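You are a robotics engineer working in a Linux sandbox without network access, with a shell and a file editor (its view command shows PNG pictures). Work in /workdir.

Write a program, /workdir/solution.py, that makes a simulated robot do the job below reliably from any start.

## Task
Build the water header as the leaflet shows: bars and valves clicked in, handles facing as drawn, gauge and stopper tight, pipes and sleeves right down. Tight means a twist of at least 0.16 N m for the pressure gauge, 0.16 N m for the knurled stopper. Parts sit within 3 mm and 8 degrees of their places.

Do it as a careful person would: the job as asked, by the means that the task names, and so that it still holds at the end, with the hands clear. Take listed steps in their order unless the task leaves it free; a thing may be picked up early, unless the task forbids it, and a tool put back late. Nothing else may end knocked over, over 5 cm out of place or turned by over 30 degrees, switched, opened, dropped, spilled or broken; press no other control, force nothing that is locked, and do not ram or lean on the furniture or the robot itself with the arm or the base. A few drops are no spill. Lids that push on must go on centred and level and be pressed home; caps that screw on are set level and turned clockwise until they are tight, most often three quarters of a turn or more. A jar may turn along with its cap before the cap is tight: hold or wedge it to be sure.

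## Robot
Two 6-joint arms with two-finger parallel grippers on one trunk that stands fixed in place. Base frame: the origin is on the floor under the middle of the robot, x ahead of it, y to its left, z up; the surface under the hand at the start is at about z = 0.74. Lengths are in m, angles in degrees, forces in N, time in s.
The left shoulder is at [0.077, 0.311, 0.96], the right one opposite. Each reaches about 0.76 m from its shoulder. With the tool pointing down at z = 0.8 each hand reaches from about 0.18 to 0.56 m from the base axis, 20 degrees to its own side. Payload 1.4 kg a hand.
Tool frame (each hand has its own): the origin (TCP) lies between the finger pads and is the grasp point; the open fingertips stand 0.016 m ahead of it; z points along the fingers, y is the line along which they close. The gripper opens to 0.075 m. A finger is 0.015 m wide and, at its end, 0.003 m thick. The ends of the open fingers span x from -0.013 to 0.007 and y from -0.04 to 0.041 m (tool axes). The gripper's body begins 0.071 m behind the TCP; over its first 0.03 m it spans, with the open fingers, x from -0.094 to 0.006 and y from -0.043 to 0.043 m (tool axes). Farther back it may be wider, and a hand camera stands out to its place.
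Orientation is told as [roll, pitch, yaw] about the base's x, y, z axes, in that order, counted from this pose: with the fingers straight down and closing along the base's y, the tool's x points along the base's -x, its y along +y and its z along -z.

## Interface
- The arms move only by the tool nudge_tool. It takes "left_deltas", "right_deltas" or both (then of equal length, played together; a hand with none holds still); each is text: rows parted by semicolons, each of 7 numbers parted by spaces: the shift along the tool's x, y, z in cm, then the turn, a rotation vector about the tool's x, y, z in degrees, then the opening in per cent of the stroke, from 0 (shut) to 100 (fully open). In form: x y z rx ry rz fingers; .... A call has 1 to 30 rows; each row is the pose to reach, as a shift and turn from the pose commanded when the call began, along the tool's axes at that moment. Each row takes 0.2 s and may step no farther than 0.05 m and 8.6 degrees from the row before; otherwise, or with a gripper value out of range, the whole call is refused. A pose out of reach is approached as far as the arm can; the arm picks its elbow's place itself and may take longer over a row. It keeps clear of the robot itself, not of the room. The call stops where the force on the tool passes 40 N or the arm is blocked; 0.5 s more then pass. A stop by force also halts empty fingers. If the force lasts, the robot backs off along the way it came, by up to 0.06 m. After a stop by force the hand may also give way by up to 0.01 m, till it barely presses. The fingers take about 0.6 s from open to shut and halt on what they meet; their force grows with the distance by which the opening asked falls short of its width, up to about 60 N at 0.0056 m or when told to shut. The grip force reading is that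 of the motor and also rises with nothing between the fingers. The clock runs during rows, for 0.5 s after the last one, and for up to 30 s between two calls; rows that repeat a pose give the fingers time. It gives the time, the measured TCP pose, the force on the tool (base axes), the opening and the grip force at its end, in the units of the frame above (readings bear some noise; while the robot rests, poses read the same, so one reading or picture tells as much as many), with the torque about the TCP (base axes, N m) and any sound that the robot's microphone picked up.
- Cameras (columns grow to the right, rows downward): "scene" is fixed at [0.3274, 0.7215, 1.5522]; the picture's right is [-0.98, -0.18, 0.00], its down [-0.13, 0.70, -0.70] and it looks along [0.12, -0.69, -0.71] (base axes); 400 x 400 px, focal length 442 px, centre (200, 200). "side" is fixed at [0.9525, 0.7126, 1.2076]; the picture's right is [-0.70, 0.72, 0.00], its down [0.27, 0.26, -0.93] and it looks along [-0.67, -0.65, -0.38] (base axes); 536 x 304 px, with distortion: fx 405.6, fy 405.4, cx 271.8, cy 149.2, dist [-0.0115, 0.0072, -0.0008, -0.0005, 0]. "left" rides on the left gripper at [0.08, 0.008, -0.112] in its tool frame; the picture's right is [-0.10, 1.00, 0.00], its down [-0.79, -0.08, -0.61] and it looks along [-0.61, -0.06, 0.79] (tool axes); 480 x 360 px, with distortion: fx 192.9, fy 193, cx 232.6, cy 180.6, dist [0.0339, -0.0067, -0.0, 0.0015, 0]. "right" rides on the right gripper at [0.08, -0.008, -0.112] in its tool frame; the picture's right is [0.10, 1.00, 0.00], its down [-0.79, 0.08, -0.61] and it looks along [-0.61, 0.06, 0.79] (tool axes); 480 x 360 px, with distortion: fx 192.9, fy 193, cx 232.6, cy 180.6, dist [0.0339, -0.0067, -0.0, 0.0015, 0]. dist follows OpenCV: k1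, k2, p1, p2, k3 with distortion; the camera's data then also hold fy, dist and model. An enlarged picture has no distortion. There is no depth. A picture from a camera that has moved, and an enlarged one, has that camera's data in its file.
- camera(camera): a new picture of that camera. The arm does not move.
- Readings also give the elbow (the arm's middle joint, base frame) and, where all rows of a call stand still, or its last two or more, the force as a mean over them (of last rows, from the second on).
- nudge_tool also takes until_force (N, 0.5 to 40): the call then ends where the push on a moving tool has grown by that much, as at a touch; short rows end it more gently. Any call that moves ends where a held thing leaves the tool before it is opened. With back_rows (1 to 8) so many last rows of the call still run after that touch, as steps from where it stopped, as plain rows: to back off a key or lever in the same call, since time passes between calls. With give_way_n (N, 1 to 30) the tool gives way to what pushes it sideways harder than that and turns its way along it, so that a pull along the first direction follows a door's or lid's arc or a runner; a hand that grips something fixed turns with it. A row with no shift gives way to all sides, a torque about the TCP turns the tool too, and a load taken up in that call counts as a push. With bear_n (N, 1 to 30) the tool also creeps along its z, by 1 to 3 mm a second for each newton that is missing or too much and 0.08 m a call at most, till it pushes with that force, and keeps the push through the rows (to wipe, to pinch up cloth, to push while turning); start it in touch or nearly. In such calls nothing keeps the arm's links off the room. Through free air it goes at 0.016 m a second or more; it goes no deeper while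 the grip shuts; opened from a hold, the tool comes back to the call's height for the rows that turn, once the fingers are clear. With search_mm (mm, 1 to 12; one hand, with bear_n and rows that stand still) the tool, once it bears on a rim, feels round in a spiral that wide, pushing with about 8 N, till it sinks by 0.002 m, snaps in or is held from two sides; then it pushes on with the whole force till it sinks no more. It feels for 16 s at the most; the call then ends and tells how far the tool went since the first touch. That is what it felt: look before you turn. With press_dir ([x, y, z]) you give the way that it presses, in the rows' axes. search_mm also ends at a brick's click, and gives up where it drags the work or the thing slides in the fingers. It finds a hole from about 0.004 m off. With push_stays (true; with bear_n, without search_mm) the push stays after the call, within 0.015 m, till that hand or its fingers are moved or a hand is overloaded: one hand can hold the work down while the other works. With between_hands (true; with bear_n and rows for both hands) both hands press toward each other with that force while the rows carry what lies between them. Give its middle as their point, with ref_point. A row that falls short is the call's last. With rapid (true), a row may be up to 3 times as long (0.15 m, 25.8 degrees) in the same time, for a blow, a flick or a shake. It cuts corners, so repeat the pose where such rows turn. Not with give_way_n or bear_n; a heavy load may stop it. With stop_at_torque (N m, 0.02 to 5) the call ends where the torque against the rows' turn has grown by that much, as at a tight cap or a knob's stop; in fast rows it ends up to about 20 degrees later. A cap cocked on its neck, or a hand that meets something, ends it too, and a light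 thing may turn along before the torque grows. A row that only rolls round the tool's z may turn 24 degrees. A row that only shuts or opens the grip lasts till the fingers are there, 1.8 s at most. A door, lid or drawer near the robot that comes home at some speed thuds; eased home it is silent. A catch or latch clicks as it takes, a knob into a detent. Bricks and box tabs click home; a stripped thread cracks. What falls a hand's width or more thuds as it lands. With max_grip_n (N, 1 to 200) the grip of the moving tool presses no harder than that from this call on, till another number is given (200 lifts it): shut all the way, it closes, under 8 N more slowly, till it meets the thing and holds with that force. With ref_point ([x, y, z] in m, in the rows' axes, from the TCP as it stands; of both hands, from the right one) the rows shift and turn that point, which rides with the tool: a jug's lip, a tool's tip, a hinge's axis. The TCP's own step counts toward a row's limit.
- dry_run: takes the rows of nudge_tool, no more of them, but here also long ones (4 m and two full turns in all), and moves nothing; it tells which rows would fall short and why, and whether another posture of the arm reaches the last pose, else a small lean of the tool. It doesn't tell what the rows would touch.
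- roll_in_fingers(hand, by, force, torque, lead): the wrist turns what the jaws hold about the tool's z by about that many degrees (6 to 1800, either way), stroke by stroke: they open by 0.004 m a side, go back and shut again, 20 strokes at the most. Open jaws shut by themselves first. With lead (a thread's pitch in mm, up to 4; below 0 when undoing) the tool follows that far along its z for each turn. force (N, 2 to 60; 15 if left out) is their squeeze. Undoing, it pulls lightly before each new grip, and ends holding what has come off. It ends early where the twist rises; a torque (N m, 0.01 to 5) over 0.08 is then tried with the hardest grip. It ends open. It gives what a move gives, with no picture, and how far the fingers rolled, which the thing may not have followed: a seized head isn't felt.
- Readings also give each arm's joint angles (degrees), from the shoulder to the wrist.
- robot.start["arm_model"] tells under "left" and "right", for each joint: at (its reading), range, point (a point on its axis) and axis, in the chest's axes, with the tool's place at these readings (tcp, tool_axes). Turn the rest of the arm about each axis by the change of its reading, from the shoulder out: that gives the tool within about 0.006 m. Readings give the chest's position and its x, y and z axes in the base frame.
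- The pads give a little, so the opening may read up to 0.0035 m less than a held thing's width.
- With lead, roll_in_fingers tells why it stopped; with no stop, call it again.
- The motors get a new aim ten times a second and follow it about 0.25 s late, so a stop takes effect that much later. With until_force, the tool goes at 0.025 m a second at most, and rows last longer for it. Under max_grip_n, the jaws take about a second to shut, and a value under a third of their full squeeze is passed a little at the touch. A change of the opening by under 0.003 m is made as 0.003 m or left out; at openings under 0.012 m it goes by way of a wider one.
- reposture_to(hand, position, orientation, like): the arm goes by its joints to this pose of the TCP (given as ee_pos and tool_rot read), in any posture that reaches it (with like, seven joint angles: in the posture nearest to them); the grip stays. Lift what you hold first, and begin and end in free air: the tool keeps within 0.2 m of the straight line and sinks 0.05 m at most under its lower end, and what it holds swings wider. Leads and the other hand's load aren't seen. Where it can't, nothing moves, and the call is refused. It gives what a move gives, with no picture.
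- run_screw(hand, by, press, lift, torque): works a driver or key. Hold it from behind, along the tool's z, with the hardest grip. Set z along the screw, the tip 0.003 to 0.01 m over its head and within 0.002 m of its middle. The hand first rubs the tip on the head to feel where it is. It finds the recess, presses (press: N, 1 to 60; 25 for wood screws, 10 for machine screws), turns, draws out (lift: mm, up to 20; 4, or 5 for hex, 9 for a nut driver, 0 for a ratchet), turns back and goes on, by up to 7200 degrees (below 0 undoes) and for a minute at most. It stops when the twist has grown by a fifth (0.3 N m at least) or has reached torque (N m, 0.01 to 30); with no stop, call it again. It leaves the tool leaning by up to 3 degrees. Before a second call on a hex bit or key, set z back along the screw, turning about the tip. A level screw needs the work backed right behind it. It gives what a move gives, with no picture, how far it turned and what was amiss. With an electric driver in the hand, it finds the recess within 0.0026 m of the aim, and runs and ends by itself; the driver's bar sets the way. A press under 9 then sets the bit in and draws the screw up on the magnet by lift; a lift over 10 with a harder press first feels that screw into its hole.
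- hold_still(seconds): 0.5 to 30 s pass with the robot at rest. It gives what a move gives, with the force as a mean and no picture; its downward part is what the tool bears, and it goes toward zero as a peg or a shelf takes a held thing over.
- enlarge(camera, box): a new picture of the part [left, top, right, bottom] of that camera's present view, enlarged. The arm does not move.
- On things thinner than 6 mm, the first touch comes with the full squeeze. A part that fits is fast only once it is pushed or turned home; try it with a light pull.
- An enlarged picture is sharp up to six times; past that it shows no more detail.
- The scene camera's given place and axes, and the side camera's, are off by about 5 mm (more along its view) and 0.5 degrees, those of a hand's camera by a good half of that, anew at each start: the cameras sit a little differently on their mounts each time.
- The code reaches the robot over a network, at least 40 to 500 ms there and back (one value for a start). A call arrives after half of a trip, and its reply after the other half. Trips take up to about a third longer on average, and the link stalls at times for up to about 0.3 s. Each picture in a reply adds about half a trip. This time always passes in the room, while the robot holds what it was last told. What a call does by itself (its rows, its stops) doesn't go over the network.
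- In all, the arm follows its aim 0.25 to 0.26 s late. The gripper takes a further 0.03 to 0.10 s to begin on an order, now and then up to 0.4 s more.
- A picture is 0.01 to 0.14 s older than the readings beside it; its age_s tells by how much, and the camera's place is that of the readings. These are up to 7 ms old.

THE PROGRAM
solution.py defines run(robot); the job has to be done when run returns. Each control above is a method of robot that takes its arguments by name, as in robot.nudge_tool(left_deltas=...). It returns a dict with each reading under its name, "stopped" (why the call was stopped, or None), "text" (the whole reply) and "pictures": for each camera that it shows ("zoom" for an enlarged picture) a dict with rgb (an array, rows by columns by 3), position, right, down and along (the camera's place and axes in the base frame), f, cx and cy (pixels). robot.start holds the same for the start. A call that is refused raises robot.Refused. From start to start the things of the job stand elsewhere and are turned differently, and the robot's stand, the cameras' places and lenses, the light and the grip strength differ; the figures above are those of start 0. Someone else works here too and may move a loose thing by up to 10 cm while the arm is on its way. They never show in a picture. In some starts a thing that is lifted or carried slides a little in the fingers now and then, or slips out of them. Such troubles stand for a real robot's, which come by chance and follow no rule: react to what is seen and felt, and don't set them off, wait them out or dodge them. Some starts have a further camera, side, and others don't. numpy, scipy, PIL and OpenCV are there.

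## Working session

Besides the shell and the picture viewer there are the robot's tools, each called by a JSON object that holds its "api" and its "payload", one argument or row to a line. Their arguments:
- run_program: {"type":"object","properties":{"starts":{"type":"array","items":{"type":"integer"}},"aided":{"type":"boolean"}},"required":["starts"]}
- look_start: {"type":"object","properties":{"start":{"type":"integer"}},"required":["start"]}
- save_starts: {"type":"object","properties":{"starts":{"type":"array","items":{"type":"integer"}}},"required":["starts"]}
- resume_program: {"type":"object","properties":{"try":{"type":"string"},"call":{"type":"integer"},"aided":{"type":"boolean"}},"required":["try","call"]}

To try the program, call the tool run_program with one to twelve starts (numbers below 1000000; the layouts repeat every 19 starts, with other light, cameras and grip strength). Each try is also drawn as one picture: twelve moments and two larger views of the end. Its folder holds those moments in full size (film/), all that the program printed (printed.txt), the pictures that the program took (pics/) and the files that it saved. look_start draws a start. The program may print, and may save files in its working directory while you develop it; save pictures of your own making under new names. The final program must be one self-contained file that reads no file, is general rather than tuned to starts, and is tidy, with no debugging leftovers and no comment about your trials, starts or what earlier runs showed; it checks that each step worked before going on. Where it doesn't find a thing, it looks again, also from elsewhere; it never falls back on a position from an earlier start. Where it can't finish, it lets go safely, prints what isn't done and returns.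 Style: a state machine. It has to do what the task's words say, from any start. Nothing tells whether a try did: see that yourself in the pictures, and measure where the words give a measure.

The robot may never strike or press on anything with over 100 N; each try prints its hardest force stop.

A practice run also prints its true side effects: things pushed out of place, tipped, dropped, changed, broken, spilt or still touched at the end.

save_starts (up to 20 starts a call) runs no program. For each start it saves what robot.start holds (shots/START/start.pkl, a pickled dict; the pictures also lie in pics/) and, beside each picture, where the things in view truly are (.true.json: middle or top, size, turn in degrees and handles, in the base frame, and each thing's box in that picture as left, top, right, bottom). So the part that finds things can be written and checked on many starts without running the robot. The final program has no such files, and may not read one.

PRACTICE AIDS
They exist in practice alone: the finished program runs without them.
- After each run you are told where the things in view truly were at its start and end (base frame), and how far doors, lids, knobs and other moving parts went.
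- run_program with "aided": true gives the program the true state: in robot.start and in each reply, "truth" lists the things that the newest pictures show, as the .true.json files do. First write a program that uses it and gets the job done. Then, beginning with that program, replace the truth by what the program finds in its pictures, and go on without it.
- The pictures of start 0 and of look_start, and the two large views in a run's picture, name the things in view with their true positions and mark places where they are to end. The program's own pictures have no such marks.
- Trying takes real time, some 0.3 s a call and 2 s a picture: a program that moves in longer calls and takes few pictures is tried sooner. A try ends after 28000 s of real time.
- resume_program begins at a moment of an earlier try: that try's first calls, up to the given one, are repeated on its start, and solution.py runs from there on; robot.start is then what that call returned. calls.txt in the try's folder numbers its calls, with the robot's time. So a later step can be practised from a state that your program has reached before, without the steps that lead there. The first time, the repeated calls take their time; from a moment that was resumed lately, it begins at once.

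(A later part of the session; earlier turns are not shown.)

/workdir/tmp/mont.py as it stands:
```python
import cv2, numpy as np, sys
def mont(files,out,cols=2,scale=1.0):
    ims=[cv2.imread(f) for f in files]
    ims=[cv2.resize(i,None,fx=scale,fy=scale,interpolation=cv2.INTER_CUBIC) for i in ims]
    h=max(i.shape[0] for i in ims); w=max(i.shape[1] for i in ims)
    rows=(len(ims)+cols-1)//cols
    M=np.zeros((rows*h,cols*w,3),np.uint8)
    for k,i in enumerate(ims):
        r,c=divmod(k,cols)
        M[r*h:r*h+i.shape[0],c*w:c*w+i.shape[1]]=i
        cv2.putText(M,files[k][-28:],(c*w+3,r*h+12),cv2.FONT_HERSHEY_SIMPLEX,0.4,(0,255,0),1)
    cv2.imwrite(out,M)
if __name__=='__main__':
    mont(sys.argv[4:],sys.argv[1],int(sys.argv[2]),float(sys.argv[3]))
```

{"api": "run_program", "payload": {
  "starts": [0,1,2,3,4,5,6,7,8,9],
  "aided": true
}}

```text
start 0: the program ran to its end; ended at 18 s after 27 calls; force stops 0; side effects: none; picture: runs/005_start0/film.png
truly, at the start (base frame, m): blue pipe stub middle [0.454, 0.39, 0.796], turned -82.0 degrees; copper sleeve middle [0.349, -0.457, 0.764], turned -96.0 degrees; blue pipe stub middle [0.461, 0.34, 0.796], turned -82.0 degrees; copper sleeve middle [0.354, -0.407, 0.764], turned -96.0 degrees; blue pipe stub middle [0.468, 0.291, 0.796], turned -82.0 degrees; copper sleeve middle [0.359, -0.358, 0.764], turned -96.0 degrees; red pipe stub middle [0.475, 0.241, 0.796], turned -82.0 degrees; copper sleeve middle [0.364, -0.308, 0.764], turned -96.0 degrees; red pipe stub middle [0.482, 0.192, 0.796], turned -82.0 degrees; copper sleeve middle [0.369, -0.258, 0.764], turned -96.0 degrees; cold water bar middle [0.235, 0.232, 0.763], turned 138.0 degrees; blue handled valve middle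 [0.488, -0.188, 0.76], turned -3.0 degrees; blue handled valve middle [0.433, -0.315, 0.778], turned -96.0 degrees; blue handled valve middle [0.428, -0.364, 0.778], turned -96.0 degrees; hot water bar middle [0.404, 0.194, 0.77], turned -66.0 degrees; red handled valve middle [0.423, -0.414, 0.778], turned -96.0 degrees
truly, at the end (base frame, m): blue pipe stub middle [0.454, 0.39, 0.796], turned -82.0 degrees; copper sleeve middle [0.349, -0.457, 0.764], turned -96.0 degrees; blue pipe stub middle [0.461, 0.34, 0.796], turned -82.0 degrees; copper sleeve middle [0.354, -0.407, 0.764], turned -96.0 degrees; blue pipe stub middle [0.468, 0.291, 0.796], turned -82.0 degrees; copper sleeve middle [0.359, -0.358, 0.764], turned -96.0 degrees; red pipe stub middle [0.475, 0.241, 0.796], turned -82.0 degrees; copper sleeve middle [0.364, -0.308, 0.764], turned -96.0 degrees; red pipe stub middle [0.482, 0.192, 0.796], turned -82.0 degrees; copper sleeve middle [0.369, -0.258, 0.764], turned -96.0 degrees; cold water bar middle [0.235, 0.232, 0.763], turned 138.0 degrees; blue handled valve middle [0.488, -0.188, 0.76], turned -3.0 degrees; blue handled valve middle [0.433, -0.315, 0.778], turned -96.0 degrees; blue handled valve middle [0.428, -0.364, 0.778], turned -96.0 degrees; hot water bar middle [0.404, 0.194, 0.77], turned -66.0 degrees; red handled valve middle [0.423, -0.414, 0.778], turned -96.0 degrees
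/workdir/runs/005_start0 Mon Dec 28 16:19:04 2026
18.108792304992676 Mon Dec 28 16:19:22 2026

start 1: the program ran to its end; ended at 20 s after 27 calls; force stops 0; side effects: none; picture: runs/005_start1/film.png
truly, at the start (base frame, m): blue pipe stub middle [0.575, 0.45, 0.796], turned -90.0 degrees; copper sleeve middle [0.444, -0.407, 0.749], turned -28.0 degrees; blue pipe stub middle [0.575, 0.4, 0.796], turned -90.0 degrees; copper sleeve middle [0.425, -0.32, 0.764], turned -90.0 degrees; blue pipe stub middle [0.575, 0.35, 0.796], turned -90.0 degrees; copper sleeve middle [0.425, -0.27, 0.764], turned -90.0 degrees; red pipe stub middle [0.575, 0.3, 0.796], turned -90.0 degrees; copper sleeve middle [0.425, -0.22, 0.764], turned -90.0 degrees; red pipe stub middle [0.575, 0.25, 0.796], turned -90.0 degrees; copper sleeve middle [0.468, -0.128, 0.748], turned 88.0 degrees; cold water bar middle [0.352, 0.253, 0.754], turned 113.0 degrees; blue handled valve middle [0.494, -0.17, 0.778], turned -90.0 degrees; blue handled valve middle [0.494, -0.22, 0.778], turned -90.0 degrees; blue handled valve middle [0.494, -0.27, 0.778], turned -90.0 degrees; hot water bar middle [0.497, 0.174, 0.768], turned 105.0 degrees; red handled valve middle [0.494, -0.32, 0.778], turned -90.0 degrees
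truly, at the end (base frame, m): blue pipe stub middle [0.575, 0.45, 0.796], turned -90.0 degrees; copper sleeve middle [0.444, -0.407, 0.749], turned -28.0 degrees; blue pipe stub middle [0.575, 0.4, 0.796], turned -90.0 degrees; copper sleeve middle [0.425, -0.32, 0.764], turned -90.0 degrees; blue pipe stub middle [0.575, 0.35, 0.796], turned -90.0 degrees; copper sleeve middle [0.425, -0.27, 0.764], turned -90.0 degrees; red pipe stub middle [0.575, 0.3, 0.796], turned -90.0 degrees; copper sleeve middle [0.425, -0.22, 0.764], turned -90.0 degrees; red pipe stub middle [0.575, 0.25, 0.796], turned -90.0 degrees; copper sleeve middle [0.468, -0.128, 0.748], turned 88.0 degrees; cold water bar middle [0.352, 0.253, 0.754], turned 113.0 degrees; blue handled valve middle [0.494, -0.17, 0.778], turned -90.0 degrees; blue handled valve middle [0.494, -0.22, 0.778], turned -90.0 degrees; blue handled valve middle [0.494, -0.27, 0.778], turned -90.0 degrees; hot water bar middle [0.497, 0.174, 0.768], turned 105.0 degrees; red handled valve middle [0.494, -0.32, 0.778], turned -90.0 degrees
/workdir/runs/005_start1 Mon Dec 28 16:19:03 2026
18.4776029586792 Mon Dec 28 16:19:21 2026

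start 2: the program ran to its end; ended at 19 s after 27 calls; force stops 0; side effects: none; picture: runs/005_start2/film.png
truly, at the start (base frame, m): blue pipe stub middle [0.605, 0.375, 0.796], turned -108.0 degrees; copper sleeve middle [0.439, -0.449, 0.764], turned -89.0 degrees; blue pipe stub middle [0.589, 0.327, 0.796], turned -108.0 degrees; copper sleeve middle [0.438, -0.399, 0.764], turned -89.0 degrees; blue pipe stub middle [0.574, 0.28, 0.796], turned -108.0 degrees; copper sleeve middle [0.437, -0.349, 0.764], turned -89.0 degrees; red pipe stub middle [0.558, 0.232, 0.796], turned -108.0 degrees; copper sleeve middle [0.435, -0.299, 0.764], turned -89.0 degrees; red pipe stub middle [0.543, 0.184, 0.796], turned -108.0 degrees; copper sleeve middle [0.434, -0.249, 0.764], turned -89.0 degrees; cold water bar middle [0.33, 0.308, 0.763], turned -58.0 degrees; blue handled valve middle [0.542, -0.174, 0.774], turned -162.0 degrees; blue handled valve middle [0.504, -0.297, 0.778], turned -89.0 degrees; blue handled valve middle [0.506, -0.347, 0.778], turned -89.0 degrees; hot water bar middle [0.503, 0.304, 0.777], turned -108.0 degrees; red handled valve middle [0.507, -0.397, 0.778], turned -89.0 degrees
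truly, at the end (base frame, m): blue pipe stub middle [0.605, 0.375, 0.796], turned -108.0 degrees; copper sleeve middle [0.439, -0.449, 0.764], turned -89.0 degrees; blue pipe stub middle [0.589, 0.327, 0.796], turned -108.0 degrees; copper sleeve middle [0.438, -0.399, 0.764], turned -89.0 degrees; blue pipe stub middle [0.574, 0.28, 0.796], turned -108.0 degrees; copper sleeve middle [0.437, -0.349, 0.764], turned -89.0 degrees; red pipe stub middle [0.558, 0.232, 0.796], turned -108.0 degrees; copper sleeve middle [0.435, -0.299, 0.764], turned -89.0 degrees; red pipe stub middle [0.543, 0.184, 0.796], turned -108.0 degrees; copper sleeve middle [0.434, -0.249, 0.764], turned -89.0 degrees; cold water bar middle [0.33, 0.308, 0.763], turned -58.0 degrees; blue handled valve middle [0.542, -0.174, 0.774], turned -162.0 degrees; blue handled valve middle [0.504, -0.297, 0.778], turned -89.0 degrees; blue handled valve middle [0.506, -0.347, 0.778], turned -89.0 degrees; hot water bar middle [0.503, 0.304, 0.777], turned -108.0 degrees; red handled valve middle [0.507, -0.397, 0.778], turned -89.0 degrees
/workdir/runs/005_start2 Mon Dec 28 16:19:19 2026
18.76526951789856 Mon Dec 28 16:19:38 2026

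start 3: the program ran to its end; ended at 31 s after 27 calls; force stops 0; side effects: none; picture: runs/005_start3/film.png
truly, at the start (base frame, m): blue pipe stub middle [0.546, 0.499, 0.796], turned -79.0 degrees; copper sleeve middle [0.368, -0.386, 0.764], turned -99.0 degrees; blue pipe stub middle [0.556, 0.45, 0.796], turned -79.0 degrees; copper sleeve middle [0.375, -0.336, 0.764], turned -99.0 degrees; blue pipe stub middle [0.565, 0.401, 0.796], turned -79.0 degrees; copper sleeve middle [0.383, -0.287, 0.764], turned -99.0 degrees; red pipe stub middle [0.574, 0.352, 0.796], turned -79.0 degrees; copper sleeve middle [0.4, -0.209, 0.764], turned -91.0 degrees; red pipe stub middle [0.584, 0.303, 0.796], turned -79.0 degrees; copper sleeve middle [0.495, -0.042, 0.76], turned 164.0 degrees; cold water bar middle [0.369, 0.259, 0.76], turned -65.0 degrees; blue handled valve middle [0.467, -0.199, 0.778], turned -99.0 degrees; blue handled valve middle [0.459, -0.248, 0.778], turned -99.0 degrees; blue handled valve middle [0.451, -0.297, 0.778], turned -99.0 degrees; hot water bar middle [0.491, 0.388, 0.777], turned -79.0 degrees; red handled valve middle [0.443, -0.347, 0.778], turned -99.0 degrees
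truly, at the end (base frame, m): blue pipe stub middle [0.546, 0.499, 0.796], turned -79.0 degrees; copper sleeve middle [0.368, -0.386, 0.764], turned -99.0 degrees; blue pipe stub middle [0.556, 0.45, 0.796], turned -79.0 degrees; copper sleeve middle [0.375, -0.336, 0.764], turned -99.0 degrees; blue pipe stub middle [0.565, 0.401, 0.796], turned -79.0 degrees; copper sleeve middle [0.383, -0.287, 0.764], turned -99.0 degrees; red pipe stub middle [0.574, 0.352, 0.796], turned -79.0 degrees; copper sleeve middle [0.4, -0.209, 0.764], turned -91.0 degrees; red pipe stub middle [0.584, 0.303, 0.796], turned -79.0 degrees; copper sleeve middle [0.495, -0.042, 0.76], turned 164.0 degrees; cold water bar middle [0.369, 0.259, 0.76], turned -65.0 degrees; blue handled valve middle [0.467, -0.199, 0.778], turned -99.0 degrees; blue handled valve middle [0.459, -0.248, 0.778], turned -99.0 degrees; blue handled valve middle [0.451, -0.297, 0.778], turned -99.0 degrees; hot water bar middle [0.491, 0.388, 0.777], turned -79.0 degrees; red handled valve middle [0.443, -0.347, 0.778], turned -99.0 degrees
/workdir/runs/005_start3 Mon Dec 28 16:19:35 2026
23.54041314125061 Mon Dec 28 16:19:58 2026

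start 4: the program ran to its end; ended at 33 s after 27 calls; force stops 0; side effects: none; picture: runs/005_start4/film.png
truly, at the start (base frame, m): blue pipe stub middle [0.592, 0.501, 0.796], turned -89.0 degrees; copper sleeve middle [0.414, -0.39, 0.764], turned -86.0 degrees; blue pipe stub middle [0.593, 0.451, 0.796], turned -89.0 degrees; copper sleeve middle [0.411, -0.34, 0.764], turned -86.0 degrees; blue pipe stub middle [0.594, 0.401, 0.796], turned -89.0 degrees; copper sleeve middle [0.408, -0.29, 0.764], turned -86.0 degrees; red pipe stub middle [0.594, 0.351, 0.796], turned -89.0 degrees; copper sleeve middle [0.405, -0.24, 0.764], turned -86.0 degrees; red pipe stub middle [0.595, 0.301, 0.796], turned -89.0 degrees; copper sleeve middle [0.451, -0.13, 0.748], turned 7.0 degrees; cold water bar middle [0.34, 0.387, 0.762], turned -42.0 degrees; blue handled valve middle [0.47, -0.186, 0.778], turned -86.0 degrees; blue handled valve middle [0.474, -0.236, 0.778], turned -86.0 degrees; blue handled valve middle [0.477, -0.286, 0.778], turned -86.0 degrees; hot water bar middle [0.52, 0.332, 0.77], turned 96.0 degrees; red handled valve middle [0.48, -0.336, 0.778], turned -86.0 degrees
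truly, at the end (base frame, m): blue pipe stub middle [0.592, 0.501, 0.796], turned -89.0 degrees; copper sleeve middle [0.414, -0.39, 0.764], turned -86.0 degrees; blue pipe stub middle [0.593, 0.451, 0.796], turned -89.0 degrees; copper sleeve middle [0.411, -0.34, 0.764], turned -86.0 degrees; blue pipe stub middle [0.594, 0.401, 0.796], turned -89.0 degrees; copper sleeve middle [0.408, -0.29, 0.764], turned -86.0 degrees; red pipe stub middle [0.594, 0.351, 0.796], turned -89.0 degrees; copper sleeve middle [0.405, -0.24, 0.764], turned -86.0 degrees; red pipe stub middle [0.595, 0.301, 0.796], turned -89.0 degrees; copper sleeve middle [0.451, -0.13, 0.748], turned 7.0 degrees; cold water bar middle [0.34, 0.387, 0.762], turned -42.0 degrees; blue handled valve middle [0.47, -0.186, 0.778], turned -86.0 degrees; blue handled valve middle [0.474, -0.236, 0.778], turned -86.0 degrees; blue handled valve middle [0.477, -0.286, 0.778], turned -86.0 degrees; hot water bar middle [0.52, 0.332, 0.77], turned 96.0 degrees; red handled valve middle [0.48, -0.336, 0.778], turned -86.0 degrees
/workdir/runs/005_start4 Mon Dec 28 16:19:20 2026
26.08857536315918 Mon Dec 28 16:19:46 2026

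start 5: the program ran to its end; ended at 26 s after 27 calls; force stops 0; side effects: none; picture: runs/005_start5/film.png
truly, at the start (base frame, m): blue pipe stub middle [0.617, 0.439, 0.796], turned -104.0 degrees; copper sleeve middle [0.432, -0.41, 0.749], turned -178.0 degrees; blue pipe stub middle [0.605, 0.39, 0.796], turned -104.0 degrees; copper sleeve middle [0.425, -0.32, 0.764], turned -90.0 degrees; blue pipe stub middle [0.593, 0.341, 0.796], turned -104.0 degrees; copper sleeve middle [0.425, -0.27, 0.764], turned -90.0 degrees; red pipe stub middle [0.581, 0.293, 0.796], turned -104.0 degrees; copper sleeve middle [0.425, -0.22, 0.764], turned -90.0 degrees; red pipe stub middle [0.57, 0.244, 0.796], turned -104.0 degrees; copper sleeve middle [0.425, -0.17, 0.764], turned -90.0 degrees; cold water bar middle [0.396, 0.4, 0.766], turned 29.0 degrees; blue handled valve middle [0.494, -0.17, 0.778], turned -90.0 degrees; blue handled valve middle [0.494, -0.22, 0.778], turned -90.0 degrees; blue handled valve middle [0.494, -0.27, 0.778], turned -90.0 degrees; hot water bar middle [0.521, 0.36, 0.777], turned -104.0 degrees; red handled valve middle [0.494, -0.32, 0.778], turned -90.0 degrees
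truly, at the end (base frame, m): blue pipe stub middle [0.617, 0.439, 0.796], turned -104.0 degrees; copper sleeve middle [0.432, -0.41, 0.749], turned -178.0 degrees; blue pipe stub middle [0.605, 0.39, 0.796], turned -104.0 degrees; copper sleeve middle [0.425, -0.32, 0.764], turned -90.0 degrees; blue pipe stub middle [0.593, 0.341, 0.796], turned -104.0 degrees; copper sleeve middle [0.425, -0.27, 0.764], turned -90.0 degrees; red pipe stub middle [0.581, 0.293, 0.796], turned -104.0 degrees; copper sleeve middle [0.425, -0.22, 0.764], turned -90.0 degrees; red pipe stub middle [0.57, 0.244, 0.796], turned -104.0 degrees; copper sleeve middle [0.425, -0.17, 0.764], turned -90.0 degrees; cold water bar middle [0.396, 0.4, 0.766], turned 29.0 degrees; blue handled valve middle [0.494, -0.17, 0.778], turned -90.0 degrees; blue handled valve middle [0.494, -0.22, 0.778], turned -90.0 degrees; blue handled valve middle [0.494, -0.27, 0.778], turned -90.0 degrees; hot water bar middle [0.521, 0.36, 0.777], turned -104.0 degrees; red handled valve middle [0.494, -0.32, 0.778], turned -90.0 degrees
/workdir/runs/005_start5 Mon Dec 28 16:19:04 2026
22.296481609344482 Mon Dec 28 16:19:26 2026

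start 6: the program ran to its end; ended at 25 s after 27 calls; force stops 0; side effects: none; picture: runs/005_start6/film.png
truly, at the start (base frame, m): blue pipe stub middle [0.494, 0.483, 0.796], turned -81.0 degrees; copper sleeve middle [0.425, -0.37, 0.764], turned -90.0 degrees; blue pipe stub middle [0.501, 0.433, 0.796], turned -81.0 degrees; copper sleeve middle [0.425, -0.32, 0.764], turned -90.0 degrees; blue pipe stub middle [0.509, 0.384, 0.796], turned -81.0 degrees; copper sleeve middle [0.425, -0.27, 0.764], turned -90.0 degrees; red pipe stub middle [0.517, 0.334, 0.796], turned -81.0 degrees; copper sleeve middle [0.425, -0.22, 0.764], turned -90.0 degrees; red pipe stub middle [0.525, 0.285, 0.796], turned -81.0 degrees; copper sleeve middle [0.425, -0.17, 0.764], turned -90.0 degrees; cold water bar middle [0.34, 0.21, 0.767], turned 64.0 degrees; blue handled valve middle [0.46, -0.118, 0.774], turned 165.0 degrees; blue handled valve middle [0.494, -0.22, 0.778], turned -90.0 degrees; blue handled valve middle [0.494, -0.27, 0.778], turned -90.0 degrees; hot water bar middle [0.441, 0.302, 0.77], turned -84.0 degrees; red handled valve middle [0.494, -0.32, 0.778], turned -90.0 degrees
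truly, at the end (base frame, m): blue pipe stub middle [0.494, 0.483, 0.796], turned -81.0 degrees; copper sleeve middle [0.425, -0.37, 0.764], turned -90.0 degrees; blue pipe stub middle [0.501, 0.433, 0.796], turned -81.0 degrees; copper sleeve middle [0.425, -0.32, 0.764], turned -90.0 degrees; blue pipe stub middle [0.509, 0.384, 0.796], turned -81.0 degrees; copper sleeve middle [0.425, -0.27, 0.764], turned -90.0 degrees; red pipe stub middle [0.517, 0.334, 0.796], turned -81.0 degrees; copper sleeve middle [0.425, -0.22, 0.764], turned -90.0 degrees; red pipe stub middle [0.525, 0.285, 0.796], turned -81.0 degrees; copper sleeve middle [0.425, -0.17, 0.764], turned -90.0 degrees; cold water bar middle [0.34, 0.21, 0.767], turned 64.0 degrees; blue handled valve middle [0.46, -0.118, 0.774], turned 165.0 degrees; blue handled valve middle [0.494, -0.22, 0.778], turned -90.0 degrees; blue handled valve middle [0.494, -0.27, 0.778], turned -90.0 degrees; hot water bar middle [0.441, 0.302, 0.77], turned -84.0 degrees; red handled valve middle [0.494, -0.32, 0.778], turned -90.0 degrees
/workdir/runs/005_start6 Mon Dec 28 16:19:20 2026
22.15353798866272 Mon Dec 28 16:19:43 2026

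start 7: the program ran to its end; ended at 20 s after 27 calls; force stops 0; side effects: none; picture: runs/005_start7/film.png
truly, at the start (base frame, m): blue pipe stub middle [0.586, 0.446, 0.796], turned -91.0 degrees; copper sleeve middle [0.394, -0.39, 0.749], turned -15.0 degrees; blue pipe stub middle [0.585, 0.396, 0.796], turned -91.0 degrees; copper sleeve middle [0.362, -0.297, 0.764], turned -96.0 degrees; blue pipe stub middle [0.584, 0.346, 0.796], turned -91.0 degrees; copper sleeve middle [0.367, -0.247, 0.764], turned -96.0 degrees; red pipe stub middle [0.583, 0.296, 0.796], turned -91.0 degrees; copper sleeve middle [0.372, -0.198, 0.764], turned -96.0 degrees; red pipe stub middle [0.582, 0.246, 0.796], turned -91.0 degrees; copper sleeve middle [0.377, -0.148, 0.764], turned -96.0 degrees; cold water bar middle [0.389, 0.363, 0.761], turned 90.0 degrees; blue handled valve middle [0.485, -0.12, 0.775], turned 73.0 degrees; blue handled valve middle [0.441, -0.205, 0.778], turned -96.0 degrees; blue handled valve middle [0.436, -0.254, 0.778], turned -96.0 degrees; hot water bar middle [0.53, 0.234, 0.77], turned 80.0 degrees; red handled valve middle [0.431, -0.304, 0.778], turned -96.0 degrees
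truly, at the end (base frame, m): blue pipe stub middle [0.586, 0.446, 0.796], turned -91.0 degrees; copper sleeve middle [0.394, -0.39, 0.749], turned -15.0 degrees; blue pipe stub middle [0.585, 0.396, 0.796], turned -91.0 degrees; copper sleeve middle [0.362, -0.297, 0.764], turned -96.0 degrees; blue pipe stub middle [0.584, 0.346, 0.796], turned -91.0 degrees; copper sleeve middle [0.367, -0.247, 0.764], turned -96.0 degrees; red pipe stub middle [0.583, 0.296, 0.796], turned -91.0 degrees; copper sleeve middle [0.372, -0.198, 0.764], turned -96.0 degrees; red pipe stub middle [0.582, 0.246, 0.796], turned -91.0 degrees; copper sleeve middle [0.377, -0.148, 0.764], turned -96.0 degrees; cold water bar middle [0.389, 0.363, 0.761], turned 90.0 degrees; blue handled valve middle [0.485, -0.12, 0.775], turned 73.0 degrees; blue handled valve middle [0.441, -0.205, 0.778], turned -96.0 degrees; blue handled valve middle [0.436, -0.254, 0.778], turned -96.0 degrees; hot water bar middle [0.53, 0.234, 0.77], turned 80.0 degrees; red handled valve middle [0.431, -0.304, 0.778], turned -96.0 degrees
/workdir/runs/005_start7 Mon Dec 28 16:19:04 2026
19.207958459854126 Mon Dec 28 16:19:23 2026

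start 8: the program ran to its end; ended at 18 s after 27 calls; force stops 0; side effects: none; picture: runs/005_start8/film.png
truly, at the start (base frame, m): blue pipe stub middle [0.49, 0.508, 0.796], turned -78.0 degrees; copper sleeve middle [0.475, -0.32, 0.764], turned -90.0 degrees; blue pipe stub middle [0.5, 0.459, 0.796], turned -78.0 degrees; copper sleeve middle [0.475, -0.27, 0.764], turned -90.0 degrees; blue pipe stub middle [0.511, 0.411, 0.796], turned -78.0 degrees; copper sleeve middle [0.475, -0.22, 0.764], turned -90.0 degrees; red pipe stub middle [0.521, 0.362, 0.796], turned -78.0 degrees; copper sleeve middle [0.475, -0.17, 0.764], turned -90.0 degrees; red pipe stub middle [0.532, 0.313, 0.796], turned -78.0 degrees; copper sleeve middle [0.475, -0.12, 0.764], turned -90.0 degrees; cold water bar middle [0.299, 0.265, 0.76], turned 153.0 degrees; blue handled valve middle [0.587, -0.062, 0.768], turned -159.0 degrees; blue handled valve middle [0.544, -0.17, 0.778], turned -90.0 degrees; blue handled valve middle [0.544, -0.22, 0.778], turned -90.0 degrees; hot water bar middle [0.437, 0.396, 0.777], turned -78.0 degrees; red handled valve middle [0.544, -0.27, 0.778], turned -90.0 degrees
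truly, at the end (base frame, m): blue pipe stub middle [0.49, 0.508, 0.796], turned -78.0 degrees; copper sleeve middle [0.475, -0.32, 0.764], turned -90.0 degrees; blue pipe stub middle [0.5, 0.459, 0.796], turned -78.0 degrees; copper sleeve middle [0.475, -0.27, 0.764], turned -90.0 degrees; blue pipe stub middle [0.511, 0.411, 0.796], turned -78.0 degrees; copper sleeve middle [0.475, -0.22, 0.764], turned -90.0 degrees; red pipe stub middle [0.521, 0.362, 0.796], turned -78.0 degrees; copper sleeve middle [0.475, -0.17, 0.764], turned -90.0 degrees; red pipe stub middle [0.532, 0.313, 0.796], turned -78.0 degrees; copper sleeve middle [0.475, -0.12, 0.764], turned -90.0 degrees; cold water bar middle [0.299, 0.265, 0.76], turned 153.0 degrees; blue handled valve middle [0.587, -0.062, 0.768], turned -159.0 degrees; blue handled valve middle [0.544, -0.17, 0.778], turned -90.0 degrees; blue handled valve middle [0.544, -0.22, 0.778], turned -90.0 degrees; hot water bar middle [0.437, 0.396, 0.777], turned -78.0 degrees; red handled valve middle [0.544, -0.27, 0.778], turned -90.0 degrees
/workdir/runs/005_start8 Mon Dec 28 16:19:20 2026
18.766799449920654 Mon Dec 28 16:19:39 2026

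start 9: the program ran to its end; ended at 29 s after 27 calls; force stops 0; side effects: none; picture: runs/005_start9/film.png
truly, at the start (base frame, m): blue pipe stub middle [0.45, 0.53, 0.796], turned -64.0 degrees; copper sleeve middle [0.438, -0.335, 0.764], turned -137.0 degrees; blue pipe stub middle [0.472, 0.485, 0.796], turned -64.0 degrees; copper sleeve middle [0.425, -0.27, 0.764], turned -90.0 degrees; blue pipe stub middle [0.494, 0.439, 0.796], turned -64.0 degrees; copper sleeve middle [0.425, -0.22, 0.764], turned -90.0 degrees; red pipe stub middle [0.516, 0.394, 0.796], turned -64.0 degrees; copper sleeve middle [0.425, -0.17, 0.764], turned -90.0 degrees; red pipe stub middle [0.537, 0.349, 0.796], turned -64.0 degrees; copper sleeve middle [0.425, -0.12, 0.764], turned -90.0 degrees; cold water bar middle [0.362, 0.319, 0.77], turned -70.0 degrees; blue handled valve middle [0.458, -0.067, 0.774], turned -165.0 degrees; blue handled valve middle [0.494, -0.17, 0.778], turned -90.0 degrees; blue handled valve middle [0.494, -0.22, 0.778], turned -90.0 degrees; hot water bar middle [0.461, 0.377, 0.77], turned -55.0 degrees; red handled valve middle [0.494, -0.27, 0.778], turned -90.0 degrees
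truly, at the end (base frame, m): blue pipe stub middle [0.45, 0.53, 0.796], turned -64.0 degrees; copper sleeve middle [0.438, -0.335, 0.764], turned -137.0 degrees; blue pipe stub middle [0.472, 0.485, 0.796], turned -64.0 degrees; copper sleeve middle [0.425, -0.27, 0.764], turned -90.0 degrees; blue pipe stub middle [0.494, 0.439, 0.796], turned -64.0 degrees; copper sleeve middle [0.425, -0.22, 0.764], turned -90.0 degrees; red pipe stub middle [0.516, 0.394, 0.796], turned -64.0 degrees; copper sleeve middle [0.425, -0.17, 0.764], turned -90.0 degrees; red pipe stub middle [0.537, 0.349, 0.796], turned -64.0 degrees; copper sleeve middle [0.425, -0.12, 0.764], turned -90.0 degrees; cold water bar middle [0.362, 0.319, 0.77], turned -70.0 degrees; blue handled valve middle [0.458, -0.067, 0.774], turned -165.0 degrees; blue handled valve middle [0.494, -0.17, 0.778], turned -90.0 degrees; blue handled valve middle [0.494, -0.22, 0.778], turned -90.0 degrees; hot water bar middle [0.461, 0.377, 0.77], turned -55.0 degrees; red handled valve middle [0.494, -0.27, 0.778], turned -90.0 degrees
/workdir/runs/005_start9 Mon Dec 28 16:19:35 2026
22.204820156097412 Mon Dec 28 16:19:57 2026
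```

```bash
cd /workdir
python3 tmp/mont.py tmp/m.png 4 1.0 $(ls runs/005_start7/pics/*.png | grep -v 000_ | tail -16 | grep -v XXX | head -16)
```

```text
(no output)
```

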